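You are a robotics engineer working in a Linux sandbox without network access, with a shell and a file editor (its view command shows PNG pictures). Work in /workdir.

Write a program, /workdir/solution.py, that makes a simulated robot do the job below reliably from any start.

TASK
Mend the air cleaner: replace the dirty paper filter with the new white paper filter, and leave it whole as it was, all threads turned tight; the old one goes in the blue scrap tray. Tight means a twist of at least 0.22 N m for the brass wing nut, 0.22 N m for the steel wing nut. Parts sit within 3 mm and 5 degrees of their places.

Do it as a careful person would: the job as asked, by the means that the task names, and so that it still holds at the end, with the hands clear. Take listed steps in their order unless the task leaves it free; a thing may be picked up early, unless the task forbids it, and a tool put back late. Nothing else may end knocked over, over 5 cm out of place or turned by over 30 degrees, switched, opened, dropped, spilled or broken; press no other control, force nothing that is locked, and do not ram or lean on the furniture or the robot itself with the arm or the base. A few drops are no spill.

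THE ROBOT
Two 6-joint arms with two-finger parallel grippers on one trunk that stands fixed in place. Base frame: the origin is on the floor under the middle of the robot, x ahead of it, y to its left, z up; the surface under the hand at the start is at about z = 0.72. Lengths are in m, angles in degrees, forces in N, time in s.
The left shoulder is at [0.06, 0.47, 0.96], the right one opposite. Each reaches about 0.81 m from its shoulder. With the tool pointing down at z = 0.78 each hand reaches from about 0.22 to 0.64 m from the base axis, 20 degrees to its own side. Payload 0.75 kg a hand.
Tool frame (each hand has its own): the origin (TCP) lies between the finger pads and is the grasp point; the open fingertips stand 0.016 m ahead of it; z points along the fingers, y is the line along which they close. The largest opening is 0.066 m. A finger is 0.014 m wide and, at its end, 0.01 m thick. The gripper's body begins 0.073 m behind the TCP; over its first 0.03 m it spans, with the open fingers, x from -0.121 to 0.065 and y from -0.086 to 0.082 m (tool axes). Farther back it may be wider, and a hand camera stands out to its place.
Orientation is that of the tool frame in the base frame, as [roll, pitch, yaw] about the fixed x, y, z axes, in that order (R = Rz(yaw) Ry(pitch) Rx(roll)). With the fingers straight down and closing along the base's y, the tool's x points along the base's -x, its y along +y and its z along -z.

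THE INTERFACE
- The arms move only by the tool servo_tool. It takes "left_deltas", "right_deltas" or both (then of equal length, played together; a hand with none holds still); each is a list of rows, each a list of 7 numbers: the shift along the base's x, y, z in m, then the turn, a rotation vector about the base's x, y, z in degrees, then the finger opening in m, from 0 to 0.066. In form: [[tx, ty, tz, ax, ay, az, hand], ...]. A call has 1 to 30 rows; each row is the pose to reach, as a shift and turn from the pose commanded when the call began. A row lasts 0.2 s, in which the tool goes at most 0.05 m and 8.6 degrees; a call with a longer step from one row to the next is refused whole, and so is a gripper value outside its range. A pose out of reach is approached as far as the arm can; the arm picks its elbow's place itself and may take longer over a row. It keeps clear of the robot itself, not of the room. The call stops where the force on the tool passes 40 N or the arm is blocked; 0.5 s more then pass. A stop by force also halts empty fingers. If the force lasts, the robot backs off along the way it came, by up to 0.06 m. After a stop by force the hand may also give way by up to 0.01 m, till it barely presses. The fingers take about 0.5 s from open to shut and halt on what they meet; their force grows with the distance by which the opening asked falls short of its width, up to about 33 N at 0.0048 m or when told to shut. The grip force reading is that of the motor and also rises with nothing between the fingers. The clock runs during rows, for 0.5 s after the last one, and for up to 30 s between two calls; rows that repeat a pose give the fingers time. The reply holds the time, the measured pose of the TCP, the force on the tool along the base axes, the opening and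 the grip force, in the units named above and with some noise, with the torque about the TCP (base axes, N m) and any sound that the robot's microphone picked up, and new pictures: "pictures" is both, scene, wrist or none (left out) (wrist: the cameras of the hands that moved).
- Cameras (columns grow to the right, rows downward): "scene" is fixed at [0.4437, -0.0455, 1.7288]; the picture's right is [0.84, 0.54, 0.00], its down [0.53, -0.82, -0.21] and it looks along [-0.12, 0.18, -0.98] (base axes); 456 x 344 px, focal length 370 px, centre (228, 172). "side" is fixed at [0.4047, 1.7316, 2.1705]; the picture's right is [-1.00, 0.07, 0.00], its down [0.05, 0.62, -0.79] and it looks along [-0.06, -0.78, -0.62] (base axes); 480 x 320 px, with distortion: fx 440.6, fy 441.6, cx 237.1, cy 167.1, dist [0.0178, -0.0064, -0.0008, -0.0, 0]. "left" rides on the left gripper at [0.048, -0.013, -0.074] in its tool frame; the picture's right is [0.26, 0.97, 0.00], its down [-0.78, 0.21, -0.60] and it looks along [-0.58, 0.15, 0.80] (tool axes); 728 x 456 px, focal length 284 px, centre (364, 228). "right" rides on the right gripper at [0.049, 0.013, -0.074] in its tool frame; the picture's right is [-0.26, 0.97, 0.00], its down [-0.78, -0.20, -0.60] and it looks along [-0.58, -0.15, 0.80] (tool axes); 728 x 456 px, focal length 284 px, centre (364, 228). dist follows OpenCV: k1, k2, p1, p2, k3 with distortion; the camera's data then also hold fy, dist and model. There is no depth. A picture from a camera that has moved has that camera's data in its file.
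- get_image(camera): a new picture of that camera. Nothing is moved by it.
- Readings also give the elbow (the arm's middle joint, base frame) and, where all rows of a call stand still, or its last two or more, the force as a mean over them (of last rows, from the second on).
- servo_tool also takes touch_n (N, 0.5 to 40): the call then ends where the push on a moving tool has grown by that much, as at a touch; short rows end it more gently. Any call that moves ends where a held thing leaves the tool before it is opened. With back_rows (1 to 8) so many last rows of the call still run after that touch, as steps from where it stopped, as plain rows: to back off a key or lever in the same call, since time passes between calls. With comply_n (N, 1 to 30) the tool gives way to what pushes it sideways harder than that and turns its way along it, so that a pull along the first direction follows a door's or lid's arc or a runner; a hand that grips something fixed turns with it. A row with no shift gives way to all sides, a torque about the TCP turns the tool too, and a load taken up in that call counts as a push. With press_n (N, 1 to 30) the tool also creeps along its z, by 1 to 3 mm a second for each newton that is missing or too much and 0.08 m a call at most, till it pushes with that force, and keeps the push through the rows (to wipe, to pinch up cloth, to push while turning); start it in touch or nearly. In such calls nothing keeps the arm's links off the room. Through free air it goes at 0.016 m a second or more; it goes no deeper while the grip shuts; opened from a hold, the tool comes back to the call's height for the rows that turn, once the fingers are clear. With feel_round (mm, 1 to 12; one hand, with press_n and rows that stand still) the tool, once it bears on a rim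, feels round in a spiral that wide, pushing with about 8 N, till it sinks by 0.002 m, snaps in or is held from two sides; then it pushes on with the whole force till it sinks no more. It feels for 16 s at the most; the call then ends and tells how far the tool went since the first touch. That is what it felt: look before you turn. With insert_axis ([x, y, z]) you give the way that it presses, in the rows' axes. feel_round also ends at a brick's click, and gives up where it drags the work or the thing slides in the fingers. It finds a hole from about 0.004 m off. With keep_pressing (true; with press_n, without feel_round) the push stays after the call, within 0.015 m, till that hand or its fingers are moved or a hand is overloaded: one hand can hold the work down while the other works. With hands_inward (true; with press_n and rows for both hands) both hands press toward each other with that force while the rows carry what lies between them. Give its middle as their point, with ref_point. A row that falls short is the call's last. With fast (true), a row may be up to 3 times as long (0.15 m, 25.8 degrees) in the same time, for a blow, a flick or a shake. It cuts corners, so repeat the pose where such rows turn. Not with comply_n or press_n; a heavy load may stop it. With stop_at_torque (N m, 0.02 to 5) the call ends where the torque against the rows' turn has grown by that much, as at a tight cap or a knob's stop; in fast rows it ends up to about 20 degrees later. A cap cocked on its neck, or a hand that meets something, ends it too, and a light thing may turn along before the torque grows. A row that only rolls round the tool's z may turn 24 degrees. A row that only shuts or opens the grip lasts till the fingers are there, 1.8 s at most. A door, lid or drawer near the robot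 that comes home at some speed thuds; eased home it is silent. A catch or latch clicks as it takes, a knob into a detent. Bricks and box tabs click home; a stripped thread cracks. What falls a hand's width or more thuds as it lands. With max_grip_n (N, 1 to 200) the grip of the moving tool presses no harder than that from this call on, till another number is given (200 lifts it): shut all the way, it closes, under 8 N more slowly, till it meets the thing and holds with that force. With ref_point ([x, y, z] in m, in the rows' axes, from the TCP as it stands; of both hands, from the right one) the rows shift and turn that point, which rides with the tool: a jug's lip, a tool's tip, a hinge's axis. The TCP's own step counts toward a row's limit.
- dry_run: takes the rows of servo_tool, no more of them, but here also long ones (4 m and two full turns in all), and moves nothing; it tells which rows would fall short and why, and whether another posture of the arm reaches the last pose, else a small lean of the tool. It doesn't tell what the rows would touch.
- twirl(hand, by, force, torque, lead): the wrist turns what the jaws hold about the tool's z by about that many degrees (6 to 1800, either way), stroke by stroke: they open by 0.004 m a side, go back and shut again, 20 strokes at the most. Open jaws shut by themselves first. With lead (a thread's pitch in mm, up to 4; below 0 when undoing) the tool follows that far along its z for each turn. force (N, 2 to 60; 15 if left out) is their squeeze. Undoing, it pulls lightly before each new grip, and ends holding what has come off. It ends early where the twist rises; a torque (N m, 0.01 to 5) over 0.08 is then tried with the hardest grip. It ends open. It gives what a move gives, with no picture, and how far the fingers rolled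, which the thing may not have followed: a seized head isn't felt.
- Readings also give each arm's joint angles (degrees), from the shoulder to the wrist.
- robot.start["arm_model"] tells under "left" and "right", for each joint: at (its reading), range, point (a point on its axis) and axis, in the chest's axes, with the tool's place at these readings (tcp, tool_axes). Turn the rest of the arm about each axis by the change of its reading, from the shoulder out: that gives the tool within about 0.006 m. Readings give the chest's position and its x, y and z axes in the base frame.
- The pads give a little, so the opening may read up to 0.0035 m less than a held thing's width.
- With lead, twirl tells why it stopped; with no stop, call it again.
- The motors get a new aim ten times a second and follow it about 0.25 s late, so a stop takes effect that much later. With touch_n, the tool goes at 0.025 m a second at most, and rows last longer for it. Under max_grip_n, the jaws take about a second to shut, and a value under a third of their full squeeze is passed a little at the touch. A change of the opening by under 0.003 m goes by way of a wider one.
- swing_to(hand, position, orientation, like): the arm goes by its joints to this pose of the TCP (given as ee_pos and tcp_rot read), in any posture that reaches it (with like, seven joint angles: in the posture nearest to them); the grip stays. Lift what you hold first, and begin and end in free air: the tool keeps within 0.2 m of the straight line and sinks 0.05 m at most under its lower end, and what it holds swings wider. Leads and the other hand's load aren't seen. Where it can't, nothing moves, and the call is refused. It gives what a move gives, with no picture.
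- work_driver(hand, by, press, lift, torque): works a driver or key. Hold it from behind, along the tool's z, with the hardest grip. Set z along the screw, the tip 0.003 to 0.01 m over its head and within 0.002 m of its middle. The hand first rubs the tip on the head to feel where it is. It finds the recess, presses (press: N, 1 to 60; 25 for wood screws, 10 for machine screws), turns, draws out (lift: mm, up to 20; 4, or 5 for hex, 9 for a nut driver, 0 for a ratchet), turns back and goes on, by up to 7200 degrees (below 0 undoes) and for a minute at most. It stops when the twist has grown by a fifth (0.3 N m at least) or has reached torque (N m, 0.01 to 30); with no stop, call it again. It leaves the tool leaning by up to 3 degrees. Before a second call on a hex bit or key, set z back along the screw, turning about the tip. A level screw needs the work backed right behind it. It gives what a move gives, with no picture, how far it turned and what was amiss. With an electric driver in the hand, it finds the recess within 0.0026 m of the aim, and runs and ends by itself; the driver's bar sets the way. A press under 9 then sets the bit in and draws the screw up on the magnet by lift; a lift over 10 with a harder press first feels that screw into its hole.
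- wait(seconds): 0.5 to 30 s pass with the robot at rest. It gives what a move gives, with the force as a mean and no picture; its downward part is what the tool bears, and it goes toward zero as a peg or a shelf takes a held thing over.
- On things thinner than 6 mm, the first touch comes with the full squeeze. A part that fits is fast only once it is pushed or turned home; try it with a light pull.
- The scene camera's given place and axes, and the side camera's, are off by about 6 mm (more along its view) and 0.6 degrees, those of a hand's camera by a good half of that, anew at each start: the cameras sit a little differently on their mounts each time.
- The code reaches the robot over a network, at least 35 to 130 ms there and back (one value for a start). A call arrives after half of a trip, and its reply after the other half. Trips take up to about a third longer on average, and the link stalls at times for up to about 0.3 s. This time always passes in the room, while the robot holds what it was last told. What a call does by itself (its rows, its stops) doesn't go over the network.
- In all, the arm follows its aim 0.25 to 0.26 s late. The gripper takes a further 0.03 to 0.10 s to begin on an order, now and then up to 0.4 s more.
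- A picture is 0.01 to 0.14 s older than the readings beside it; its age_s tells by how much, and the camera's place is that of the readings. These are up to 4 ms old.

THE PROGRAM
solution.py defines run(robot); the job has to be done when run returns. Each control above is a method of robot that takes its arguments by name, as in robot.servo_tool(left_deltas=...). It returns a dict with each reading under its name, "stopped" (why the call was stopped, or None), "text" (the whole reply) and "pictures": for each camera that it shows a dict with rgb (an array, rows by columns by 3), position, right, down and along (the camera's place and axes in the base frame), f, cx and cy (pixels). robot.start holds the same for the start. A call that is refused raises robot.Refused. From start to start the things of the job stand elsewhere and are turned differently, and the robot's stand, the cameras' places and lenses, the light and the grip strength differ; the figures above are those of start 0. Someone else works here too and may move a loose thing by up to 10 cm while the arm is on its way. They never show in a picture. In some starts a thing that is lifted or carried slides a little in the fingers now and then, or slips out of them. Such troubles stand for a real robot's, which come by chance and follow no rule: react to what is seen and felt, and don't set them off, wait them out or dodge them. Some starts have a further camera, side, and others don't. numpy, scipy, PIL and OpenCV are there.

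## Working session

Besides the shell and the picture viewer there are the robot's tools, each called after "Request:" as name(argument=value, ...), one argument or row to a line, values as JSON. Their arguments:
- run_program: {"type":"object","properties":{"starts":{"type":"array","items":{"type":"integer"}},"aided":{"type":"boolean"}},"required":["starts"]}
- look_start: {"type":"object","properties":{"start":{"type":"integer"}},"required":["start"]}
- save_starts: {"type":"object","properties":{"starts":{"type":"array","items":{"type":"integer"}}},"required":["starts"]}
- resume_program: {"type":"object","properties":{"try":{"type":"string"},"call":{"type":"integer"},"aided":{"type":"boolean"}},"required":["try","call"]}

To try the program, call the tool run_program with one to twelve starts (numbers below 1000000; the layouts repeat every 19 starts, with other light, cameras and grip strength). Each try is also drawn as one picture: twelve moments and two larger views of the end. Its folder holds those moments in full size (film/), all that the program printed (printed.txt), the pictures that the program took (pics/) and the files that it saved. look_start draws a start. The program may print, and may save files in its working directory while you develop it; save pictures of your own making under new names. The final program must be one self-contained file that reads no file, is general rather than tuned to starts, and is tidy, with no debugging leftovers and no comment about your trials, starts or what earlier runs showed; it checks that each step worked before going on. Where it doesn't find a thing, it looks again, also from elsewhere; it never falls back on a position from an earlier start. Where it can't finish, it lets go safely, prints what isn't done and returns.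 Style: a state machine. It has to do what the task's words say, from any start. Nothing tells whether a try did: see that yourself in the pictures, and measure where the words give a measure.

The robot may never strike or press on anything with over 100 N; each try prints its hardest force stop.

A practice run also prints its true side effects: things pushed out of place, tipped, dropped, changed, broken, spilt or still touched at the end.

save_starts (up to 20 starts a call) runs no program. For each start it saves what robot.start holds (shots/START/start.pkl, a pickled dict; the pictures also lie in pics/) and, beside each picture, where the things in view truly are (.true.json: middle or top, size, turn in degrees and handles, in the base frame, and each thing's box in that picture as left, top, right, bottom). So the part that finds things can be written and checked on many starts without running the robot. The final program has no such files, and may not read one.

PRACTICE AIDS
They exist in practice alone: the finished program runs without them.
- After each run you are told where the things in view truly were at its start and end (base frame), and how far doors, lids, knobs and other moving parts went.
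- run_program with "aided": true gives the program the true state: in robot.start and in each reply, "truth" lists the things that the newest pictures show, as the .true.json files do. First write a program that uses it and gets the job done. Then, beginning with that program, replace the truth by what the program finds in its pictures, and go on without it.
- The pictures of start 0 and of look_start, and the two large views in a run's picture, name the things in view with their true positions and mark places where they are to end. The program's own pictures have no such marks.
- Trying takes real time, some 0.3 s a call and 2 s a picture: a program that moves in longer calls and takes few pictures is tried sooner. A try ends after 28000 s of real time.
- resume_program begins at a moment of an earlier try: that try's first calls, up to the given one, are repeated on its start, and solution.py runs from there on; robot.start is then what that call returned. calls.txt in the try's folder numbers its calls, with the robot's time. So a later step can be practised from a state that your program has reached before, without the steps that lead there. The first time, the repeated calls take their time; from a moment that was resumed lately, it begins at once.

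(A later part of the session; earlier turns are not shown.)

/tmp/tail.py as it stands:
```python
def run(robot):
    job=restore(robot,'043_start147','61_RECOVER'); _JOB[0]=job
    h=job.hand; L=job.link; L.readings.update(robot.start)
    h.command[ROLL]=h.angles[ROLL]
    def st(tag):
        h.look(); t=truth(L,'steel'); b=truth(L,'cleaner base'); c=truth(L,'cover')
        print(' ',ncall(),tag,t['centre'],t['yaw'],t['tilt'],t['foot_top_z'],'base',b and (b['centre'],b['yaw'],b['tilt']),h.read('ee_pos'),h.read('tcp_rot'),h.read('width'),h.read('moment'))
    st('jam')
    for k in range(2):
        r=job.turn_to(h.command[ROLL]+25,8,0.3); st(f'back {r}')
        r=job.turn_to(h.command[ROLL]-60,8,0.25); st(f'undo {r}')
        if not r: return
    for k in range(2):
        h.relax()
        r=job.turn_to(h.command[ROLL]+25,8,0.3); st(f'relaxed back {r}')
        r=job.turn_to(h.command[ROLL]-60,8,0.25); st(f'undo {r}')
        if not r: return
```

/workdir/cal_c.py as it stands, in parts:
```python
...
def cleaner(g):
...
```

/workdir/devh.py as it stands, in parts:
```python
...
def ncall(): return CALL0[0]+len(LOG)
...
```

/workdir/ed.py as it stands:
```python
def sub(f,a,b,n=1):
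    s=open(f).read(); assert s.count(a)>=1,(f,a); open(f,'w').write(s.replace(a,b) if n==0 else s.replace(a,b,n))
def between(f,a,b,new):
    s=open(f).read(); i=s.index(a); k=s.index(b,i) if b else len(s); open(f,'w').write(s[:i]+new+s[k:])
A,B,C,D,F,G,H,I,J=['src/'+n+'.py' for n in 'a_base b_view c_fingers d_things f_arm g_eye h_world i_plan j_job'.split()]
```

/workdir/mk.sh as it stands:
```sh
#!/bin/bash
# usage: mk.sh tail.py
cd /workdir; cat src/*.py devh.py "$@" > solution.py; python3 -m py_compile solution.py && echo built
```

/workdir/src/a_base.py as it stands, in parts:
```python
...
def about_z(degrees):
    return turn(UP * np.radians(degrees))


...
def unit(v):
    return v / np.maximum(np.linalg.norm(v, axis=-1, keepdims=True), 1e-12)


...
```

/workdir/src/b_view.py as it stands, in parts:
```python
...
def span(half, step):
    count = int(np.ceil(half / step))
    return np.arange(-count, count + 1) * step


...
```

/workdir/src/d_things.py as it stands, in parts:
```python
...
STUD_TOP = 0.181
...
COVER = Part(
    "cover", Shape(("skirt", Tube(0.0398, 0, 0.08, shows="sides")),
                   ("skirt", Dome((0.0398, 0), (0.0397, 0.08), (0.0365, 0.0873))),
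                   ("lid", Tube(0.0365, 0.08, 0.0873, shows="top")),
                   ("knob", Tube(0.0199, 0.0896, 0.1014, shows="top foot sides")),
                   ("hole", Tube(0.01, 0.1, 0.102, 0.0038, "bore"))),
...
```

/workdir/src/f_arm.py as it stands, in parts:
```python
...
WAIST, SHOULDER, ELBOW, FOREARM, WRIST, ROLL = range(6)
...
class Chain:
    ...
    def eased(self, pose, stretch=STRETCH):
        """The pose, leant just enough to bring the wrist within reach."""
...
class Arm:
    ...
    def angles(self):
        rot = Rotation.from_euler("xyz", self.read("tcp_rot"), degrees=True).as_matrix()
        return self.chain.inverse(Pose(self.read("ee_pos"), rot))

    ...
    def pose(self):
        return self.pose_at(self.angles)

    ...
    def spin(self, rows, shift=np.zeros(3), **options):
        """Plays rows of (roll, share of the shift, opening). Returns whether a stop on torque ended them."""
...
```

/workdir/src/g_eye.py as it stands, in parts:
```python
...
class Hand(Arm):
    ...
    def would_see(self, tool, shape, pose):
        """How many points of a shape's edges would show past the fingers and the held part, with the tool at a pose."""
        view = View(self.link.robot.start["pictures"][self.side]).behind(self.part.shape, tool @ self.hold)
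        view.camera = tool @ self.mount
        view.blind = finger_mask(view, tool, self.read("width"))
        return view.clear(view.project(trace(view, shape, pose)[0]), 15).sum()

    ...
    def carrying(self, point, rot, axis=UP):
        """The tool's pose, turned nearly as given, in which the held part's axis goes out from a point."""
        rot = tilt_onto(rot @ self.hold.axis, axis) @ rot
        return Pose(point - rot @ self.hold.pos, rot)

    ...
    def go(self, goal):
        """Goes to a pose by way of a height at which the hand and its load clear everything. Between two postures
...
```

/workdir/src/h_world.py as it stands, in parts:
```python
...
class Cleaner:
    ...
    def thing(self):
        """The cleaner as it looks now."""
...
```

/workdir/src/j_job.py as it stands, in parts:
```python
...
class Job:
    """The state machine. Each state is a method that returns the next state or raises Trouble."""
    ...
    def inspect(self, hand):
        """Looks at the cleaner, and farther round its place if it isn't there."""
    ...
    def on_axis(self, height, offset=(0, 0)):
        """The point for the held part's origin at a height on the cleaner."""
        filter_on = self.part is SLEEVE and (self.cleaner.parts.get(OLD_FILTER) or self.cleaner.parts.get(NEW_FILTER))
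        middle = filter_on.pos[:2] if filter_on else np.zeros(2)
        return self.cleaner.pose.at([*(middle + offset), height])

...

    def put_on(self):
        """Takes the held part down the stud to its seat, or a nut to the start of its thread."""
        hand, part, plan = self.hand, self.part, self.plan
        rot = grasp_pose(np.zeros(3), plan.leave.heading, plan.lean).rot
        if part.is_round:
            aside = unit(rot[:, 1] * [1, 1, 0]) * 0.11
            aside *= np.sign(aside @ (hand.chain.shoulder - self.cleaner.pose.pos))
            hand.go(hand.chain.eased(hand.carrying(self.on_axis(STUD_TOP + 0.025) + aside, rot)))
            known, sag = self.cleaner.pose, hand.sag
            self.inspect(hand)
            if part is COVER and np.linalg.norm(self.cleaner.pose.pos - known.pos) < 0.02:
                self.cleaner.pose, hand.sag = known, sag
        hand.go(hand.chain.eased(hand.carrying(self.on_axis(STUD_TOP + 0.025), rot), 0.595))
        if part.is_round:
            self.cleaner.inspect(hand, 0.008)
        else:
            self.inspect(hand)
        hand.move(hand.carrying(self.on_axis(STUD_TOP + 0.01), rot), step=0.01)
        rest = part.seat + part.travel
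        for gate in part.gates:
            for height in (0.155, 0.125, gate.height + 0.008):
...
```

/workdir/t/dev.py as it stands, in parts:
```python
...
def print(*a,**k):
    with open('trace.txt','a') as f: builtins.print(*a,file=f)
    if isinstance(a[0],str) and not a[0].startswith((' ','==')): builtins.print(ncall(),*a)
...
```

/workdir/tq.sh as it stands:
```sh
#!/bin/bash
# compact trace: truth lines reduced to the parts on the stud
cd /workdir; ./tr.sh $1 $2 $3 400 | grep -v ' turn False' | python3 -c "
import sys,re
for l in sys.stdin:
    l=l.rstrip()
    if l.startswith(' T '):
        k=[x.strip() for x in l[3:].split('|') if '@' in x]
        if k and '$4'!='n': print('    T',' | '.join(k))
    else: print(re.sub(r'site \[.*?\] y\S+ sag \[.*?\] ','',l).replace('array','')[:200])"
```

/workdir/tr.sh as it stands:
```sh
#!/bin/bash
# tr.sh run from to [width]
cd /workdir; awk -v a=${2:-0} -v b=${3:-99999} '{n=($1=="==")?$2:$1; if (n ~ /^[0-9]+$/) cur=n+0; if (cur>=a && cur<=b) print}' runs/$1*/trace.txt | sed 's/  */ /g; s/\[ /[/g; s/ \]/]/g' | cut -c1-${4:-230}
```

```bash
cd /workdir && python3 - <<'E'
from ed import *
sub(J,'''        if part.is_round:
            aside = unit(rot[:, 1] * [1, 1, 0]) * 0.11
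            aside *= np.sign(aside @ (hand.chain.shoulder - self.cleaner.pose.pos))
            hand.go(hand.chain.eased(hand.carrying(self.on_axis(STUD_TOP + 0.025) + aside, rot)))
            known, sag = self.cleaner.pose, hand.sag
            self.inspect(hand)
            if part is COVER and np.linalg.norm(self.cleaner.pose.pos - known.pos) < 0.02:
                self.cleaner.pose, hand.sag = known, sag
''','''        if part.is_round:
            self.look_past(rot)
''')
sub(J,'''    def put_on(self):''','''    def look_past(self, rot):
        """Looks at the cleaner past the held part, from where the fingers hide the least of it. For the cover this
        only shows whether the cleaner has been moved, as it was measured better beforehand."""
        hand, known, sag = self.hand, self.cleaner.pose, self.hand.sag
        aside = unit(rot[:, 1] * [1, 1, 0]) * 0.11
        aside *= np.sign(aside @ (hand.chain.shoulder - known.pos))
        tools = [hand.chain.eased(hand.carrying(self.on_axis(STUD_TOP + 0.025) + about_z(yaw) @ aside, rot))
                 for yaw in span(60, 30)]
        hand.go(max(tools, key=lambda tool: hand.would_see(tool, self.cleaner.thing.shape, known)))
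        self.inspect(hand)
        if self.part is COVER and np.linalg.norm(self.cleaner.pose.pos - known.pos) < 0.02:
            self.cleaner.pose, hand.sag = known, sag

    def put_on(self):''')
E
./tq.sh 043_start150 425 520 n | grep -v inspect | cut -c1-260; sed -n 225,258p runs/043_start150/trace.txt | grep -v '   T ' | cut -c1-330 | tail -8
```

```text
 438 trim 9 rounds left [11.7 0.1 0.4]
 439 dip F [-4.4, -6.3, -5.2] h 177.5 at [1.3 -0.5 177.5]
 444 slide True off [-1. -0.3 -3.5] F [2.9, 4.9, 4.2] h 140.3
 447 slide False off [-0.1 -0.2 6.5] F [10.7, 14.4, 11.7] h 133.3
== 448 TIGHTEN brass wing nut sim 710 real 1218
 473 turn True roll -1.8 tw -0.15 w 0.0147 at [0.7 -3.2 148.4] F [5.9, 8.0, 2.3]
 486 creep False idle 0.06 [(0.3, 0.24), (2.8, 0.22), (5.4, 0.26), (8.0, 0.3), (10.1, 0.28), (12.7, 0.26), (15.3, 0.27), (18.0, 0.24), (21.0, 0.21), (24.2, 0.07), (27.7, 0.04), (31.2, 0.02), (35.0, -0
 487 turn True roll 45.2 tw 0.08 w 0.0076 at [1.4 -2.9 151.1] F [1.1, 2.6, 1.8]
 493 creep True idle 0.06 [(47.5, 0.17), (50.1, 0.32), (51.9, 0.32), (53.3, 0.41), (54.7, 0.43), (55.9, 0.49)]
 494 grip (0.046,) w 0.0459 f 0.0
 496 grip (0.046,) w 0.0459 f 0.0
== 497 CHECK brass wing nut sim 859 real 1542
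 498 bears brass wing nut True [-0.1 -0.2 0.4] 0.93 b0.86
== 498 CHOOSE brass wing nut sim 859 real 1549
 plan right lean 20 take -119 [0.3753 -0.3177 0.7246] leave -152 None
== 498 PICK_UP foam sleeve sim 859 real 1549
 503 bench (([374.2, -315.9, 721.7]), 0) 0.97 T foam [371 -313] z0 t0 | base [0.409, -0.003] y-93.0
 505 bench (([375. , -317.7, 721.8]), 0) 0.96 T foam [371 -313] z0 t0 | base [0.409, -0.003] y-93.0
 507 bench (([375.5, -318. , 721.7]), 0) 0.96 T foam [371 -313] z0 t0 | base [0.409, -0.003] y-93.0
 510 trim 3 rounds left [1.1 0.7 0.3]
 513 slide True off [-0.8 0.3 -0.1] F [2.6, 0.3, 4.2]
 515 trim 2 rounds left [0.5 0.4 0.1]
 516 grip (0, 14) w 0.0573 f 14.4
 519 hold [-10.8 0.9 41.2] ax [19.8 -1.4] w 0.0573 H0.85/1 T foam [375 -310] z33 t1 | base [0.409, -0.003] y-93.0
== 519 PUT_ON foam sleeve sim 886 real 1593
 486 creep False idle 0.06 [(0.3, 0.24), (2.8, 0.22), (5.4, 0.26), (8.0, 0.3), (10.1, 0.28), (12.7, 0.26), (15.3, 0.27), (18.0, 0.24), (21.0, 0.21), (24.2, 0.07), (27.7, 0.04), (31.2, 0.02), (35.0, -0.02)]
 487 turn True roll 45.2 tw 0.08 w 0.0076 at [  1.4  -2.9 151.1] F [1.1, 2.6, 1.8]
 493 creep True idle 0.06 [(47.5, 0.17), (50.1, 0.32), (51.9, 0.32), (53.3, 0.41), (54.7, 0.43), (55.9, 0.49)]
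 494 grip (0.046,) w 0.0459 f 0.0
 496 grip (0.046,) w 0.0459 f 0.0
== 497 CHECK brass wing nut sim 859 real 1542
 498 inspect ok site [409.7  -6.8 720.3] y-94.8 sag [-2.5 -0.5  0. ] new f[ 0.3 -0.4 65.4] brass[ -0.1  -0.2 126.3]  0.77 0.76 0.76 0.96 0.96 n0.86 b0.86
 498 bears brass wing nut True [-0.1 -0.2  0.4] 0.93 b0.86
```

```bash
cd /workdir && for d in runs/03[1-9]_* runs/04[0-3]_*; do t=$(grep -E '^[A-Z_]+: ' $d/trace.txt 2>/dev/null | cut -c1-70 | uniq -c | head -6 | tr -s ' ' | tr '\n' ';'); [ -n "$t" ] && echo "${d:5} $t"; done | cut -c1-420
```

```text
031_start39  1 PICK_UP: the new filter is not where it was; 6 SURVEY: the foam sleeve is not to be seen;
031_start53  1 LIFT_OFF: the left arm stopped: stopped in row 2 (left hand): the held;
034_start42  1 GRASP: the cleaner is not where it was; 6 SURVEY: the cleaner is not where it was;
035_start42  3 CHOOSE: no hand can take the cover to its next place;
039_start57  1 PUT_ON: the new filter does not go down to its seat; 2 CHECK: the new filter is not on its seat; 1 PICK_UP: the foam sleeve is not where it was;
039_start58  1 PUT_ON: the left arm stopped: stopped in row 8 (left hand): the held t; 1 PICK_UP: the left arm stopped: stopped in row 4 (left hand): the held ;
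039_start63  1 PICK_UP: the cover is not where it was; 1 CHECK: the cover is not on its seat; 1 PICK_UP: the right arm cannot reach [ 0.537 -0.138 0.738];
039_start66  1 PICK_UP: the new filter is not where it was; 1 PUT_ON: the cover does not go down to its seat;
039_start70  7 CHOOSE: no hand can take the cover to its next place;
039_start71  1 LIFT_OFF: the right arm stopped: stopped in row 2 (right hand): the he; 1 LIFT_OFF: the dirty filter has slipped out of the fingers; 1 RECOVER: the right arm stopped: stopped in row 1 (right hand): the hel; 1 CHECK: the new filter is not on its seat; 1 PUT_ON: the foam sleeve does not go down to its seat;
039_start72  1 CHECK: the foam sleeve is not on its seat;
039_start74  1 CHECK: the new filter is not on its seat;
040_start87  1 CHECK: the cover is not on its seat; 3 PUT_ON: the cover meets something on the cleaner;
040_start89  1 LIFT_OFF: the foam sleeve does not come off; 1 PICK_UP: the right arm stopped: out of reach;
040_start90  1 CHECK: the cover is not on its seat;
040_start92  1 PUT_ON: the new filter meets something on the cleaner;
040_start94  1 PICK_UP: the new filter is not where it was;
041_start39  9 PICK_UP: the cover is not where it was;
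043_start146  2 PUT_ON: the cleaner is not where it was;
043_start147  1 UNSCREW: the steel wing nut jams; 1 UNSCREW: the fingers did not close on the steel wing nut as they shoul; 1 SURVEY: the steel wing nut is not to be seen; 1 PICK_UP: the fingers do not get down beside the foam sleeve; 1 PICK_UP: the steel wing nut has been moved; 5 CHOOSE: no hand can take the steel wing nut to its next place;
043_start87  1 PICK_UP: the new filter has been moved;
```

```bash
cd /workdir && cat > t/brk.py <<'E'
# measure the breakaway twist after each tightening, then tighten again
_creep=Job.creep
def _creep2(j,idle):
    if not _creep(j,idle): return False
    h=j.hand; top=h.twist; rec=[]
    h.spin([(-2.5,0,0)]*2); last=h.twist; peak=0; step=0.5
    for _ in range(45):
        h.spin([(-step,0,0)]); t=h.twist; rec.append((round(float(h.angles[ROLL]),1),round(t,2)))
        step=0.35 if last-t>0.02 else min(1.6*step,2.0); last=t; peak=min(peak,t)
        if peak<-0.15 and t>-0.13: break
    print(f' {ncall()} BREAK {j.part.name} top {top:.2f} idle {idle:.2f} peak {peak:.2f}',rec)
    for _ in range(8):
        if _creep(j,idle): return True
        if h.command[ROLL]>160: break
    return False
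Job.creep=_creep2
E
./mk.sh t/dev.py t/brk.py; cp -r src old/src_047
```

```text
built
```

Request:
run_program(
  starts=[147,166,165,53,58,71,152,153,157,160],
  aided=true,
)

```text
start 147: the program ran to its end; ended at 1599 s after 967 calls; force stops 0; side effects: none; picture: runs/047_start147/film.png
truly, at the start (base frame, m): white paper filter middle [0.472, 0.217, 0.75], turned -150.0 degrees; air cleaner cover middle [0.455, -0.05, 0.837], turned -90.0 degrees; steel wing nut middle [0.455, -0.05, 0.897], turned -90.0 degrees; scrap top [0.45, -0.25, 0.724], turned -90.0 degrees; air cleaner base middle [0.455, -0.05, 0.81], turned -90.0 degrees; blue scrap tray middle [0.45, -0.25, 0.735], turned -90.0 degrees
truly, at the end (base frame, m): white paper filter middle [0.44, -0.054, 0.816], turned -87.0 degrees; yellow foam sleeve middle [0.44, -0.054, 0.812], turned -72.0 degrees; brass wing nut middle [0.44, -0.054, 0.855], turned 180.0 degrees; air cleaner cover middle [0.441, -0.054, 0.837], turned -93.0 degrees; steel wing nut middle [0.44, -0.054, 0.897], turned 4.0 degrees; dirty paper filter middle [0.454, -0.247, 0.754], turned -104.0 degrees; scrap top [0.45, -0.25, 0.724], turned -90.0 degrees; microfibre cloth middle [0.49, -0.571, 0.723]
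truly, parts that move: ground fault test key slides from 0 (shut) to 3 (open) mm: -0 at the start, -0 to -0 on the way, -0 at the end
582 TIGHTEN: the fingers did not close on the brass wing nut as they should
967 the air cleaner is mended

start 166: the program ran to its end; ended at 1472 s after 862 calls; force stops 0; side effects: none; picture: runs/047_start166/film.png
truly, at the start (base frame, m): white paper filter middle [0.472, 0.217, 0.75], turned -150.0 degrees; air cleaner cover middle [0.455, -0.05, 0.837], turned -90.0 degrees; steel wing nut middle [0.455, -0.05, 0.897], turned -90.0 degrees; scrap top [0.45, -0.25, 0.724], turned -90.0 degrees; air cleaner base middle [0.455, -0.05, 0.81], turned -90.0 degrees; blue scrap tray middle [0.45, -0.25, 0.735], turned -90.0 degrees
truly, at the end (base frame, m): white paper filter middle [0.455, -0.049, 0.816], turned -167.0 degrees; air cleaner cover middle [0.454, -0.049, 0.837], turned -130.0 degrees; steel wing nut middle [0.454, -0.05, 0.897], turned 10.0 degrees; dirty paper filter middle [0.451, -0.248, 0.754], turned -103.0 degrees; scrap top [0.451, -0.25, 0.724], turned -90.0 degrees; microfibre cloth middle [0.491, -0.571, 0.723]
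862 the air cleaner is mended

start 165: the program ran to its end; ended at 1808 s after 905 calls; force stops 0; side effects: none; picture: runs/047_start165/film.png
truly, at the start (base frame, m): white paper filter middle [0.363, 0.135, 0.75], turned 26.0 degrees; air cleaner cover middle [0.428, -0.067, 0.837], turned -45.0 degrees; steel wing nut middle [0.428, -0.067, 0.897], turned -45.0 degrees; scrap top [0.566, -0.212, 0.724], turned -45.0 degrees; air cleaner base middle [0.428, -0.067, 0.81], turned -45.0 degrees; blue scrap tray middle [0.566, -0.212, 0.735], turned -45.0 degrees
truly, at the end (base frame, m): white paper filter middle [0.429, -0.066, 0.816], turned 20.0 degrees; air cleaner cover middle [0.431, -0.065, 0.837], turned -46.0 degrees; steel wing nut middle [0.43, -0.066, 0.897], turned 167.0 degrees; dirty paper filter middle [0.566, -0.208, 0.754], turned -20.0 degrees; scrap top [0.567, -0.211, 0.724], turned -45.0 degrees; combination pliers middle [0.249, 0.656, 0.719], turned -45.0 degrees; pliers jaw middle [0.238, 0.666, 0.72], turned to 0.0 degrees (shut 0.0, open 32.0); roll of black tape middle [0.332, 0.76, 0.723], turned -45.0 degrees
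truly, parts that move: pliers jaw turns from 0 (shut) to 32 (open) degrees: 0 at the start, 0 to 0 on the way, 0 at the end
893 CHECK: the steel wing nut is not on its seat
905 the air cleaner is mended

start 53: the program ran to its end; ended at 1411 s after 835 calls; force stops 0; side effects: none; picture: runs/047_start53/film.png
truly, at the start (base frame, m): white paper filter middle [0.438, 0.326, 0.75], turned 83.0 degrees; air cleaner cover middle [0.455, 0.1, 0.837], turned -90.0 degrees; steel wing nut middle [0.455, 0.1, 0.897], turned -90.0 degrees; scrap top [0.45, -0.1, 0.724], turned -90.0 degrees; blue scrap tray middle [0.45, -0.1, 0.735], turned -90.0 degrees; air cleaner base middle [0.455, 0.1, 0.81], turned -90.0 degrees
truly, at the end (base frame, m): white paper filter middle [0.456, 0.1, 0.816], turned 61.0 degrees; air cleaner cover middle [0.456, 0.099, 0.837], turned -91.0 degrees; steel wing nut middle [0.455, 0.1, 0.897], turned 92.0 degrees; dirty paper filter middle [0.437, -0.088, 0.754], turned -59.0 degrees; scrap top [0.45, -0.1, 0.724], turned -90.0 degrees; microfibre cloth middle [0.491, -0.421, 0.723]
truly, parts that move: pliers jaw turns from 0 (shut) to 32 (open) degrees: 0 at the start, 0 to 0 on the way, 0 at the end
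354 PUT_ON: the left arm stopped: stopped in row 10 (left hand): the held thing left the tool; the commanded pose is now the measured one
835 the air cleaner is mended

start 58: the program ran to its end; ended at 1300 s after 802 calls; force stops 0; side effects: none; picture: runs/047_start58/film.png
truly, at the start (base frame, m): white paper filter middle [0.279, 0.331, 0.75], turned -74.0 degrees; air cleaner cover middle [0.255, 0.15, 0.837], turned -90.0 degrees; steel wing nut middle [0.255, 0.15, 0.897], turned -90.0 degrees; scrap top [0.25, -0.05, 0.724], turned -90.0 degrees; nut driver middle [0.54, -0.4, 0.735], turned -92.0 degrees; microfibre cloth middle [0.291, -0.371, 0.723]; tape measure middle [0.56, -0.59, 0.753], turned -80.0 degrees; cross screwdriver middle [0.61, -0.41, 0.735], turned -87.0 degrees; torch middle [0.495, -0.18, 0.742], turned -90.0 degrees
truly, at the end (base frame, m): white paper filter middle [0.256, 0.148, 0.816], turned -75.0 degrees; air cleaner cover middle [0.256, 0.148, 0.837], turned -80.0 degrees; steel wing nut middle [0.256, 0.149, 0.897], turned 57.0 degrees; dirty paper filter middle [0.25, -0.047, 0.754], turned -142.0 degrees; scrap top [0.25, -0.05, 0.724], turned -90.0 degrees; microfibre cloth middle [0.291, -0.371, 0.723]; tape measure middle [0.56, -0.59, 0.753], turned -80.0 degrees; nut driver middle [0.54, -0.4, 0.735], turned -92.0 degrees
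802 the air cleaner is mended

start 71: the program ran to its end; ended at 2307 s after 943 calls; force stops 0; side effects: none; picture: runs/047_start71/film.png
truly, at the start (base frame, m): white paper filter middle [0.472, 0.217, 0.75], turned -150.0 degrees; air cleaner cover middle [0.455, -0.05, 0.837], turned -90.0 degrees; steel wing nut middle [0.455, -0.05, 0.897], turned -90.0 degrees; scrap top [0.45, -0.25, 0.724], turned -90.0 degrees; air cleaner base middle [0.455, -0.05, 0.81], turned -90.0 degrees; blue scrap tray middle [0.45, -0.25, 0.735], turned -90.0 degrees
truly, at the end (base frame, m): white paper filter middle [0.451, -0.047, 0.816], turned -169.0 degrees; yellow foam sleeve middle [0.452, -0.048, 0.812], turned -88.0 degrees; brass wing nut middle [0.451, -0.047, 0.855], turned -164.0 degrees; air cleaner cover middle [0.746, -0.25, 0.771], turned -105.0 degrees; steel wing nut middle [0.566, -0.331, 0.729], turned -8.0 degrees; dirty paper filter middle [0.453, -0.247, 0.754], turned -57.0 degrees; scrap top [0.451, -0.25, 0.724], turned -90.0 degrees; microfibre cloth middle [0.49, -0.571, 0.723]
341 PUT_ON: the left arm stopped: stopped in row 8 (left hand): the held thing left the tool; the commanded pose is now the measured one
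659 CHOOSE: no hand can take the cover to its next place
695 CHOOSE: no hand can take the cover to its next place
731 CHOOSE: no hand can take the cover to its next place
767 CHOOSE: no hand can take the cover to its next place
799 CHOOSE: no hand can take the cover to its next place
835 CHOOSE: no hand can take the cover to its next place
867 CHOOSE: no hand can take the cover to its next place
903 CHOOSE: no hand can take the cover to its next place
939 CHOOSE: no hand can take the cover to its next place
943 not done: cover, steel wing nut

start 152: the program ran to its end; ended at 1428 s after 790 calls; force stops 0; side effects: none; picture: runs/047_start152/film.png
truly, at the start (base frame, m): white paper filter middle [0.397, 0.321, 0.75], turned -51.0 degrees; air cleaner cover middle [0.405, 0.05, 0.837], turned -90.0 degrees; steel wing nut middle [0.405, 0.05, 0.897], turned -90.0 degrees; scrap top [0.4, -0.15, 0.724], turned -90.0 degrees; blue scrap tray middle [0.4, -0.15, 0.735], turned -90.0 degrees; air cleaner base middle [0.405, 0.05, 0.81], turned -90.0 degrees
truly, at the end (base frame, m): white paper filter middle [0.405, 0.051, 0.816], turned -77.0 degrees; air cleaner cover middle [0.406, 0.05, 0.837], turned -88.0 degrees; steel wing nut middle [0.405, 0.051, 0.897], turned 73.0 degrees; dirty paper filter middle [0.399, -0.151, 0.754], turned -102.0 degrees; scrap top [0.4, -0.15, 0.724], turned -90.0 degrees; microfibre cloth middle [0.44, -0.471, 0.723]
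661 PICK_UP: the steel wing nut is not where it was
790 the air cleaner is mended

start 153: the program ran to its end; ended at 1356 s after 747 calls; force stops 0; side effects: none; picture: runs/047_start153/film.png
truly, at the start (base frame, m): white paper filter middle [0.279, 0.331, 0.75], turned -74.0 degrees; air cleaner cover middle [0.255, 0.15, 0.837], turned -90.0 degrees; steel wing nut middle [0.255, 0.15, 0.897], turned -90.0 degrees; scrap top [0.25, -0.05, 0.724], turned -90.0 degrees; nut driver middle [0.54, -0.4, 0.735], turned -92.0 degrees; microfibre cloth middle [0.291, -0.371, 0.723]; tape measure middle [0.56, -0.59, 0.753], turned -80.0 degrees; cross screwdriver middle [0.61, -0.41, 0.735], turned -87.0 degrees; air cleaner base middle [0.255, 0.15, 0.81], turned -90.0 degrees; torch middle [0.495, -0.18, 0.742], turned -90.0 degrees
truly, at the end (base frame, m): white paper filter middle [0.256, 0.148, 0.816], turned -75.0 degrees; air cleaner cover middle [0.256, 0.148, 0.837], turned -87.0 degrees; steel wing nut middle [0.256, 0.149, 0.897], turned 80.0 degrees; dirty paper filter middle [0.25, -0.049, 0.754], turned -141.0 degrees; scrap top [0.25, -0.05, 0.724], turned -90.0 degrees; microfibre cloth middle [0.291, -0.371, 0.723]; tape measure middle [0.56, -0.59, 0.753], turned -80.0 degrees; nut driver middle [0.54, -0.4, 0.735], turned -92.0 degrees
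747 the air cleaner is mended

start 157: the program ran to its end; ended at 1497 s after 896 calls; force stops 0; side effects: none; picture: runs/047_start157/film.png
truly, at the start (base frame, m): white paper filter middle [0.347, 0.319, 0.75], turned 40.0 degrees; air cleaner cover middle [0.355, 0.15, 0.837], turned -90.0 degrees; steel wing nut middle [0.355, 0.15, 0.897], turned -90.0 degrees; scrap top [0.35, -0.05, 0.724], turned -90.0 degrees; blue scrap tray middle [0.35, -0.05, 0.735], turned -90.0 degrees; air cleaner base middle [0.355, 0.15, 0.81], turned -90.0 degrees; torch middle [0.595, -0.18, 0.742], turned -90.0 degrees
truly, at the end (base frame, m): white paper filter middle [0.356, 0.149, 0.816], turned 36.0 degrees; air cleaner cover middle [0.357, 0.149, 0.837], turned -91.0 degrees; steel wing nut middle [0.356, 0.15, 0.897], turned -102.0 degrees; dirty paper filter middle [0.351, -0.05, 0.754], turned -39.0 degrees; scrap top [0.35, -0.05, 0.724], turned -90.0 degrees; microfibre cloth middle [0.391, -0.371, 0.723]
620 CHECK: the foam sleeve is not on its seat
896 the air cleaner is mended

start 160: the program ran to its end; ended at 1618 s after 928 calls; force stops 0; side effects: none; picture: runs/047_start160/film.png
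truly, at the start (base frame, m): white paper filter middle [0.318, 0.277, 0.75], turned 82.0 degrees; air cleaner cover middle [0.305, 0.1, 0.837], turned -90.0 degrees; steel wing nut middle [0.305, 0.1, 0.897], turned -90.0 degrees; scrap top [0.3, -0.1, 0.724], turned -90.0 degrees; blue scrap tray middle [0.3, -0.1, 0.735], turned -90.0 degrees; air cleaner base middle [0.305, 0.1, 0.81], turned -90.0 degrees; torch middle [0.545, -0.23, 0.742], turned -90.0 degrees
truly, at the end (base frame, m): white paper filter middle [0.306, 0.098, 0.816], turned 78.0 degrees; air cleaner cover middle [0.306, 0.1, 0.839], turned -91.0 degrees; steel wing nut middle [0.306, 0.099, 0.899], turned 136.0 degrees; dirty paper filter middle [0.297, -0.116, 0.754], turned -103.0 degrees; scrap top [0.3, -0.1, 0.724], turned -90.0 degrees; microfibre cloth middle [0.341, -0.421, 0.723]
928 the air cleaner is mended
```

```bash
cd /workdir; grep -H BREAK runs/047_*/trace.txt | sed 's/runs.047_//; s/.trace.txt://' | cut -c1-420
```

```text
start147 684 BREAK brass wing nut top 0.49 idle 0.03 peak -0.36 [(81.8, 0.04), (81.5, -0.01), (81.4, 0.05), (81.0, -0.02), (80.8, -0.04), (80.1, -0.05), (79.6, -0.11), (79.4, -0.08), (78.8, -0.09), (78.1, -0.07), (76.5, -0.07), (74.8, -0.06), (72.4, 0.01), (70.6, -0.01), (68.3, -0.05), (68.2, -0.01), (67.5, -0.06), (67.4, -0.07), (66.8, -0.08), (66.0, -0.14), (65.9, -0.11), (65.2, -0.2), (65.0, -0.16), (64.3, -0.19),
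start147 954 BREAK steel wing nut top 0.56 idle 0.07 peak -0.23 [(75.3, 0.09), (75.0, 0.11), (74.9, 0.14), (73.7, 0.06), (73.6, 0.04), (73.1, -0.0), (73.0, 0.05), (72.6, -0.03), (71.9, 0.08), (71.3, 0.08), (70.5, 0.06), (69.2, 0.07), (67.4, 0.03), (66.9, -0.0), (66.5, 0.05), (66.2, 0.04), (65.3, -0.04), (65.0, -0.05), (64.3, -0.08), (64.3, -0.05), (63.7, -0.06), (62.8, -0.15), (62.4, -0.12), (62.0, -0.13), (61.2, -0.
start152 515 BREAK brass wing nut top 0.55 idle 0.06 peak -0.29 [(75.3, 0.08), (75.2, 0.05), (75.1, 0.03), (74.7, -0.04), (74.3, -0.03), (74.0, -0.01), (73.1, -0.07), (72.1, -0.1), (72.1, -0.04), (71.8, -0.12), (71.7, -0.09), (70.9, -0.1), (69.7, 0.01), (68.4, -0.02), (68.0, -0.05), (67.7, -0.04), (66.9, -0.02), (66.4, -0.07), (65.8, -0.01), (65.2, -0.07), (64.8, -0.02), (64.3, -0.0), (63.5, 0.03), (62.0, -0.03), (61
start152 774 BREAK steel wing nut top 0.53 idle 0.06 peak -0.15 [(91.6, 0.14), (91.3, 0.13), (90.7, 0.11), (90.3, 0.03), (89.7, -0.02), (89.3, -0.04), (89.0, -0.03), (88.1, -0.02), (86.6, -0.03), (84.6, 0.01), (82.7, -0.01), (80.8, -0.07), (80.5, -0.08), (79.9, -0.08), (79.2, -0.12), (79.0, -0.09), (78.3, -0.13), (77.9, -0.15), (77.7, -0.11)]
start153 496 BREAK brass wing nut top 0.54 idle 0.04 peak -0.17 [(86.2, 0.05), (85.9, 0.05), (85.6, 0.06), (84.5, -0.02), (84.3, -0.02), (84.4, -0.09), (83.4, -0.06), (83.3, -0.08), (82.0, -0.02), (80.4, 0.01), (78.7, -0.05), (78.5, -0.06), (77.7, -0.07), (76.5, 0.05), (75.2, 0.07), (73.3, 0.03), (72.8, 0.11), (72.2, -0.01), (72.0, -0.03), (71.9, -0.07), (71.3, -0.1), (71.2, -0.09), (70.7, -0.17), (69.8, -0.09)]
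start153 730 BREAK steel wing nut top 0.57 idle 0.08 peak -0.16 [(74.3, 0.17), (74.1, 0.08), (73.2, 0.07), (73.1, 0.06), (72.5, 0.0), (72.1, -0.02), (71.8, -0.07), (70.9, 0.07), (70.6, -0.03), (70.5, 0.01), (69.7, 0.0), (69.0, -0.0), (67.2, 0.05), (65.6, -0.07), (65.4, -0.03), (64.9, -0.1), (63.9, -0.05), (63.8, -0.09), (63.7, -0.04), (63.3, -0.08), (62.5, -0.11), (62.4, -0.09), (62.2, -0.16), (62.0, -0.11)]
start157 537 BREAK brass wing nut top 0.51 idle 0.05 peak -0.35 [(91.1, 0.05), (90.8, 0.01), (90.2, -0.04), (90.2, -0.01), (89.7, -0.03), (88.8, -0.04), (87.8, -0.13), (87.0, -0.07), (86.3, -0.1), (86.2, -0.02), (86.1, -0.11), (85.1, -0.07), (84.7, -0.01), (83.3, -0.09), (83.1, 0.03), (83.2, -0.06), (82.5, -0.11), (81.7, -0.03), (81.4, -0.08), (81.5, -0.02), (80.4, -0.01), (80.0, -0.04), (79.2, 0.01), (78.5, 0.04), (
start157 880 BREAK steel wing nut top 0.56 idle 0.09 peak -0.17 [(87.6, 0.12), (87.4, 0.08), (87.1, 0.08), (86.5, 0.04), (86.4, 0.04), (86.0, 0.02), (85.5, -0.01), (85.1, -0.02), (85.0, -0.07), (84.5, -0.06), (83.6, -0.0), (82.6, -0.04), (82.4, 0.01), (82.3, -0.02), (81.5, 0.01), (81.0, 0.0), (80.3, -0.02), (79.7, -0.05), (79.5, -0.06), (78.6, -0.04), (78.2, -0.1), (78.1, -0.04), (77.4, -0.07), (76.9, -0.1), (76.8, -
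start160 477 BREAK brass wing nut top 0.51 idle 0.04 peak -0.17 [(-16.2, 0.05), (-16.9, 0.05), (-18.0, -0.08), (-18.2, -0.05), (-18.5, -0.15), (-19.4, -0.06), (-19.6, -0.15), (-20.3, -0.08), (-21.1, -0.07), (-21.4, -0.17), (-22.3, -0.02)]
start160 897 BREAK steel wing nut top 0.58 idle 0.09 peak -0.29 [(-18.2, 0.37), (-18.5, 0.41), (-19.1, 0.41), (-20.2, 0.39), (-20.3, 0.45), (-20.5, 0.38), (-21.1, 0.38), (-21.6, 0.32), (-21.6, 0.29), (-21.6, 0.17), (-22.0, 0.15), (-22.1, 0.16), (-22.5, 0.04), (-22.7, 0.1), (-23.5, 0.05), (-23.6, 0.07), (-23.9, -0.04), (-24.3, -0.02), (-24.8, -0.02), (-25.5, -0.08), (-26.1, -0.07), (-26.8, 0.04), (-27.5, -0.0), (-27.8
start165 534 BREAK brass wing nut top 0.53 idle 0.08 peak -0.36 [(-23.3, 0.07), (-23.6, 0.02), (-23.8, 0.03), (-24.2, -0.0), (-24.6, -0.02), (-24.9, -0.04), (-25.7, -0.08), (-26.4, -0.07), (-26.5, -0.05), (-27.8, -0.07), (-28.0, -0.04), (-28.7, -0.06), (-29.5, -0.02), (-30.8, -0.05), (-31.3, -0.04), (-32.2, 0.03), (-33.1, 0.0), (-33.2, 0.02), (-33.7, -0.02), (-34.0, -0.02), (-34.7, 0.05), (-35.7, 0.05), (-36.8, -0.02
start165 873 BREAK steel wing nut top 0.54 idle 0.08 peak -0.34 [(88.8, 0.14), (88.1, 0.06), (87.5, 0.04), (87.4, 0.02), (86.8, 0.07), (86.2, -0.01), (85.9, 0.05), (85.3, 0.0), (84.9, -0.01), (84.4, 0.02), (83.5, 0.05), (82.2, -0.03), (81.7, -0.04), (81.3, -0.01), (80.4, -0.01), (79.2, -0.14), (79.0, -0.09), (78.2, -0.1), (77.6, -0.17), (77.5, -0.15), (76.7, -0.15), (76.2, -0.2), (75.4, -0.21), (74.8, -0.2), (74.5, -
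start166 534 BREAK brass wing nut top 0.59 idle 0.08 peak -0.37 [(-23.2, 0.07), (-23.6, 0.07), (-24.2, -0.01), (-24.2, 0.05), (-24.6, -0.01), (-25.3, 0.02), (-25.5, -0.03), (-25.9, -0.07), (-26.0, -0.06), (-26.7, -0.09), (-27.3, -0.09), (-27.8, -0.1), (-28.2, -0.1), (-29.8, -0.08), (-31.7, -0.08), (-34.1, -0.01), (-35.8, -0.03), (-38.0, -0.08), (-38.2, -0.05), (-38.7, -0.13), (-39.2, -0.13), (-39.5, -0.18), (-39.6, -
start166 842 BREAK steel wing nut top 0.53 idle 0.06 peak -0.35 [(67.7, 0.12), (67.5, 0.12), (66.9, 0.06), (66.8, 0.03), (66.4, -0.01), (66.0, -0.01), (65.6, 0.04), (64.8, -0.02), (64.3, 0.0), (63.9, 0.0), (63.0, -0.05), (62.7, -0.01), (62.4, -0.07), (61.8, -0.05), (61.3, -0.09), (61.1, -0.08), (60.6, -0.11), (60.2, -0.12), (59.7, -0.1), (59.0, -0.16), (58.8, -0.14), (58.2, -0.21), (58.0, -0.16), (57.3, -0.23), (57.1
start53 541 BREAK brass wing nut top 0.56 idle 0.08 peak -0.17 [(79.3, 0.02), (79.1, 0.06), (78.6, -0.0), (78.3, -0.04), (78.0, -0.02), (77.4, -0.09), (77.3, 0.0), (76.8, -0.1), (76.2, -0.12), (75.9, -0.17), (75.3, -0.06)]
start53 815 BREAK steel wing nut top 0.53 idle 0.06 peak -0.34 [(81.2, 0.06), (80.9, 0.11), (80.2, 0.07), (80.0, 0.1), (79.7, -0.0), (79.1, 0.02), (78.7, -0.05), (78.3, 0.04), (77.9, -0.02), (77.5, -0.02), (76.9, 0.0), (76.2, -0.02), (76.2, -0.04), (75.5, -0.07), (75.2, -0.04), (74.7, -0.03), (73.4, -0.09), (73.2, -0.11), (72.7, -0.1), (72.0, -0.08), (70.5, -0.13), (70.2, -0.18), (70.1, -0.17), (69.4, -0.22), (69.2, 
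start58 503 BREAK brass wing nut top 0.54 idle 0.08 peak -0.38 [(-11.8, 0.08), (-12.1, 0.07), (-12.2, 0.04), (-12.4, -0.05), (-12.7, -0.06), (-13.5, 0.01), (-13.8, -0.12), (-14.3, -0.11), (-15.4, 0.02), (-16.1, -0.12), (-16.5, -0.1), (-17.1, -0.11), (-17.7, -0.09), (-19.3, -0.07), (-21.0, -0.08), (-23.5, -0.04), (-25.3, -0.02), (-27.4, -0.1), (-27.5, -0.1), (-28.0, -0.1), (-28.7, -0.17), (-28.9, -0.2), (-29.2, -0.19)
start58 781 BREAK steel wing nut top 0.54 idle 0.06 peak -0.31 [(100.7, 0.12), (100.5, 0.07), (100.4, 0.11), (99.8, 0.02), (99.7, 0.05), (99.2, -0.0), (98.8, -0.0), (98.4, -0.05), (98.0, -0.04), (97.6, -0.07), (97.2, -0.05), (96.4, -0.07), (96.2, -0.06), (95.5, -0.07), (94.7, -0.04), (93.2, -0.01), (91.5, -0.09), (91.2, -0.07), (90.5, -0.1), (90.4, -0.09), (89.9, -0.14), (89.5, -0.13), (89.1, -0.13), (88.4, -0.17), (
start71 576 BREAK brass wing nut top 0.51 idle 0.04 peak -0.35 [(69.8, 0.1), (69.5, 0.09), (68.9, 0.01), (68.8, -0.06), (68.6, -0.06), (68.2, -0.12), (67.5, -0.08), (66.8, -0.07), (66.0, -0.11), (65.9, -0.07), (65.4, -0.14), (64.8, -0.1), (64.3, -0.06), (63.3, -0.05), (62.0, -0.08), (61.2, -0.03), (61.0, -0.03), (59.9, -0.02), (58.3, 0.06), (56.6, -0.02), (56.3, -0.02), (55.3, -0.03), (54.5, -0.03), (53.5, -0.13), (5
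```

```bash
cd /workdir && grep -n '^==' runs/047_start160/trace.txt | tail -22 | cut -c1-80; ./tq.sh 047_start160 560 800 | cut -c1-220
```

```text
180:== 328 PUT_ON new filter sim 602 real 1068
204:== 372 CHECK new filter sim 654 real 1168
208:== 375 CHOOSE new filter sim 660 real 1179
210:== 375 PICK_UP brass wing nut sim 660 real 1179
219:== 388 PUT_ON brass wing nut sim 677 real 1204
228:== 406 TIGHTEN brass wing nut sim 700 real 1243
249:== 486 CHECK brass wing nut sim 888 real 1564
253:== 487 CHOOSE brass wing nut sim 888 real 1570
255:== 487 PICK_UP foam sleeve sim 888 real 1570
264:== 507 PUT_ON foam sleeve sim 916 real 1603
287:== 551 CHECK foam sleeve sim 970 real 1691
291:== 554 CHOOSE foam sleeve sim 977 real 1700
293:== 554 PICK_UP cover sim 977 real 1700
304:== 571 PUT_ON cover sim 1004 real 1738
331:== 613 CHECK cover sim 1056 real 1848
335:== 616 CHOOSE cover sim 1062 real 1868
337:== 616 PICK_UP steel wing nut sim 1062 real 1869
346:== 631 PUT_ON steel wing nut sim 1083 real 1931
370:== 670 TIGHTEN steel wing nut sim 1304 real 2390
389:== 923 CHECK steel wing nut sim 1608 real 3066
393:== 924 CHOOSE steel wing nut sim 1608 real 3071
395:== 924 LEAVE  sim 1608 real 3071
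 561 bench (([490.9, 368.1, 723.]), 0) 0.9 T cover [489 363] z0 t0 | base [0.306, 0.099] y-90.0
 563 bench (([490.9, 368.5, 722.5]), 0) 0.87 T cover [489 363] z0 t0 | base [0.306, 0.099] y-90.0
 563 trim 0 rounds left [0.2 0.6 0.2]
 566 slide True off [1.2 0.2 -0.2] F [2.2, -1.1, 4.9]
 567 trim 1 rounds left [1. 0.2 0.5]
 568 grip (0, 200.0) w 0.0376 f 33.4
 571 hold [-33.4 -0.8 101.1] ax [19.5 0.4] w 0.0375 H0.93/1 T cover [487 363] z30 t1 | base [0.306, 0.099] y-90.0
== 571 PUT_ON cover sim 1004 real 1738
 573 inspect ok new f[0.8 0.2 65.6] brass[-0.2 -0.3 127.3] foam [0.2 1.2 69.7] HELD [-42.5 -96.7 209.3] tilt [0. -0.2] hold [-33.2 -0.9 100.9] H0.97/1 0.97 0.98 0.98 n0.96 b0.86 f0.94
    T brass@[0 0] z126 t0 y-4.0 | foam@[1 0] z70 t0 | white@[0 -1] z66 t0
 575 inspect None new f[0.8 0.2 65.6] brass[-0.2 -0.3 127.3] foam [0.2 1.2 69.7] HELD [-2.8 -2.3 204.3] tilt [0.2 0.5] hold [-33.2 -0.6 101.1] H0.97/1 0.0 0.0 0.0 0.0 0.0 0.0 0.0 0.0 0.0
    T cover@[0 3] z204 t0 | white@[0 -1] z66 t0
 581 slide True off [0.3 -0.7 -0.3] F [0.2, -0.8, 3.9] h 154.7
 582 inspect ok new f[0.8 0.2 65.6] brass[-0.2 -0.3 127.3] foam [0.2 1.2 69.7] HELD [-0. 1.4 154.8] tilt [0.3 -0.1] hold [-33.2 -0.6 101.1] H0.97/1 0.0 1.0 1.0 1.0 n0.0! b0.0! f0.0!
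    T cover@[1 0] z154 t0 | foam@[1 0] z70 t0 | white@[0 -1] z66 t0
 587 slide True off [-0.3 0. -2.] F [0.4, -0.6, 4.3] h 123.0
 588 inspect ok new f[0.8 0.2 65.6] brass[-0.2 -0.3 127.3] foam [0.2 1.2 69.7] HELD [0.2 -1.1 123.] tilt [0.1 0.] hold [-33.2 -0.7 101.2] H0.97/1 1.0 1.0 1.0 n0.0! b0.0! f0.0!
    T cover@[-1 0] z123 t0 | foam@[1 0] z70 t0 | white@[0 -1] z66 t0
 591 slide True off [0.5 -0.5 -1.] F [0.3, -0.9, 4.1] h 103.0
 592 inspect ok new f[0.8 0.2 65.6] brass[-0.2 -0.3 127.3] foam [0.2 1.2 69.7] HELD [0.7 -0.2 102.9] tilt [-0. 0.1] hold [-33.2 -0.6 101.2] H0.94/1 1.0 1.0 1.0 n0.0! b0.0! f0.0!
    T cover@[0 0] z103 t0 | white@[0 -1] z66 t0
 594 inspect ok new f[0.8 0.2 65.6] brass[-0.2 -0.3 127.3] foam [0.2 1.2 69.7] HELD [1.6 0.6 98.5] tilt [-0. 0.1] hold [-33.2 -0.6 101.2] H0.96/1 1.0 1.0 1.0 n0.0! b0.0! f0.0!
    T cover@[1 -1] z98 t0 | white@[0 -1] z66 t0
 596 trim 2 rounds left [0.3 0.3 0.1]
 597 dip F [-0.7, 0.9, 3.1] h 88.8 at [-0.6 -0.5 173.7]
 599 slide True off [-0.8 0.2 -0.1] F [0.9, 0.3, 4.3] h 77.9
 600 inspect ok new f[0.8 0.2 65.6] brass[-0.2 -0.3 127.3] foam [0.2 1.2 69.7] HELD [0.7 -1. 77.4] tilt [-0.3 -0.1] hold [-33.2 -0.4 101.2] H0.97/1 1.0 1.0 1.0 n0.0! b0.0! f0.0!
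    T cover@[-1 0] z78 t0 | white@[0 -1] z66 t0
 602 inspect ok new f[0.8 0.2 65.6] brass[-0.2 -0.3 127.3] foam [0.2 1.2 69.7] HELD [-0.2 -1.2 72.9] tilt [-0.1 -0.1] hold [-33.1 -0.5 101.2] H0.92/1 1.0 1.0 1.0 n0.0! b0.0! f0.0!
    T cover@[-1 1] z74 t0 | white@[0 -1] z66 t0
 608 trim 6 rounds left [0.3 0.4 0.1]
 609 dip F [1.8, 1.3, 8.9] h 68.0 at [-1.3 -0.7 68.]
 610 slide False off [-0. -0.9 8.1] F [1.9, -0.9, 11.3] h 67.2
 612 grip (0.066,) w 0.0661 f 0.1
== 613 CHECK cover sim 1056 real 1848
 616 inspect ok cover[-0.5 -0.1 66.4] 0.81 0.64 0.6 c0.89
    T cover@[0 1] z67 t2 | white@[0 -1] z66 t0
 616 bears cover True [-1.4 -0.7 1.5] 0.66 c0.9
== 616 CHOOSE cover sim 1062 real 1868
 plan left lean 0 take -38 [0.4325 0.2184 0.7228] leave -56 None
== 616 PICK_UP steel wing nut sim 1062 real 1869
 618 bench (([435.2, 215. , 714.6]), -38) 0.88 T steel [432 218] z0 t0 y138.0 | base [0.306, 0.099] y-90.0
 620 bench (([432.6, 216.8, 720.6]), -38) 0.92 T steel [432 218] z0 t0 y138.0 | base [0.306, 0.099] y-90.0
 622 bench (([432.8, 217.6, 721.]), -38) 0.89 T steel [432 218] z0 t0 y138.0 | base [0.306, 0.099] y-90.0
 623 trim 1 rounds left [3.9 0.6 0.8]
 625 slide True off [0.6 -0.6 -1.2] F [-9.3, 4.5, 4.1]
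 627 trim 2 rounds left [0.7 0.1 0.6]
 628 grip (0, 200.0) w 0.0137 f 33.3
 631 hold [0.6 -0.2 17.5] ax [0.8 -0.1] w 0.0137 H0.89/24 T steel [433 218] z29 t0 y138.0 | base [0.306, 0.099] y-90.0
== 631 PUT_ON steel wing nut sim 1083 real 1931
 633 inspect ok cover[-1.6 -0.8 67.3] HELD [-3.8 3.7 207.8] tilt [0.4 0.2] hold [0.3 -0.2 18.] H0.84/24 0.85 0.65 0.65 c0.94
    T steel@[5 1] z209 t1 y121.0 | cover@[0 1] z67 t2 | white@[0 -1] z66 t0
 636 inspect ok cover[-2.1 -0.7 67.1] HELD [0.8 1.1 185.5] tilt [-0. 0.] hold [0.5 -0.2 17.7] H0.88/24 0.9 0.82 0.82 c0.93
    T steel@[2 -4] z187 t1 y121.0 | cover@[0 1] z67 t2 | white@[0 -1] z66 t0
 639 trim 3 rounds left [1.3 0. 0.1]
 640 dip F [0.8, 1.4, 15.2] h 179.4 at [0.2 0.3 179.4]
 642 inspect ok cover[-2.1 -0.6 67.] HELD [1.6 1.1 184.4] tilt [-0. 0.1] hold [0. -0. 18.5] H0.84/24 0.91 0.84 0.84 c0.93
    T steel@[2 -4] z186 t1 y121.0 | cover@[0 1] z67 t2 | white@[0 -1] z66 t0
 652 trim 10 rounds left [12.3 0.2 1.]
 653 dip F [-5.8, 9.2, 8.6] h 178.5 at [-0.3 -0.7 178.5]
 655 inspect ok cover[-2.2 -0.5 67.2] HELD [-0.9 -0.4 183.2] tilt [-0. 0.3] hold [0.1 -0. 18.4] H0.84/24 0.92 0.78 0.78 c0.94
    T steel@[0 -2] z185 t1 y121.0 | cover@[0 1] z67 t2 | white@[0 -1] z66 t0
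 659 trim 4 rounds left [8.1 0.2 0.3]
 660 dip F [-7.2, 10.8, 8.7] h 178.5 at [0. 0.6 178.5]
 662 inspect ok cover[-1.9 -0.6 67.3] HELD [2.8 0.7 186.4] tilt [-0.1 -0.] hold [0.1 -0.1 18.4] H0.85/24 0.92 0.88 0.88 c0.93
    T steel@[1 -5] z188 t1 y121.0 | cover@[0 1] z67 t2 | white@[0 -1] z66 t0
 663 trim 1 rounds left [12.4 0.5 0.]
 664 dip F [-6.0, 8.1, 9.0] h 178.4 at [0.9 -0.3 178.4]
 666 inspect ok cover[-2.2 -0.6 67.1] HELD [-0.7 1.5 185.7] tilt [-0.1 0.] hold [0.2 -0.1 18.2] H0.87/24 0.93 0.88 0.88 c0.96
    T steel@[2 -2] z187 t1 y121.0 | cover@[0 1] z67 t2 | white@[0 -1] z66 t0
 666 trim 0 rounds left [4.7 0.1 0.4]
 667 dip F [0.0, 0.5, 12.0] h 172.3 at [-2.9 -0.3 172.3]
 669 slide False off [-0.2 2.5 4.] F [-4.2, 7.1, 17.0] h 172.0
== 670 TIGHTEN steel wing nut sim 1304 real 2390
 683 turn True roll 11.5 tw -0.06 w 0.013 at [-0.6 3.4 189.7] F [-3.3, 4.4, -0.3]
 741 creep False idle 0.08 [(14.0, 0.14), (17.1, 0.14), (20.4, 0.12), (23.9, 0.17), (27.1, 0.16), (30.4, 0.14), (34.5, 0.16), (37.3, 0.17), (40.5, 0.22), (43.7, 0.22), (46.5, 0.19), (49.8, 0.2), (52.8
 743 turn True roll -14.5 tw 0.08 w 0.0131 at [-0.6 3.4 191.6] F [0.8, -1.5, 0.0]
```

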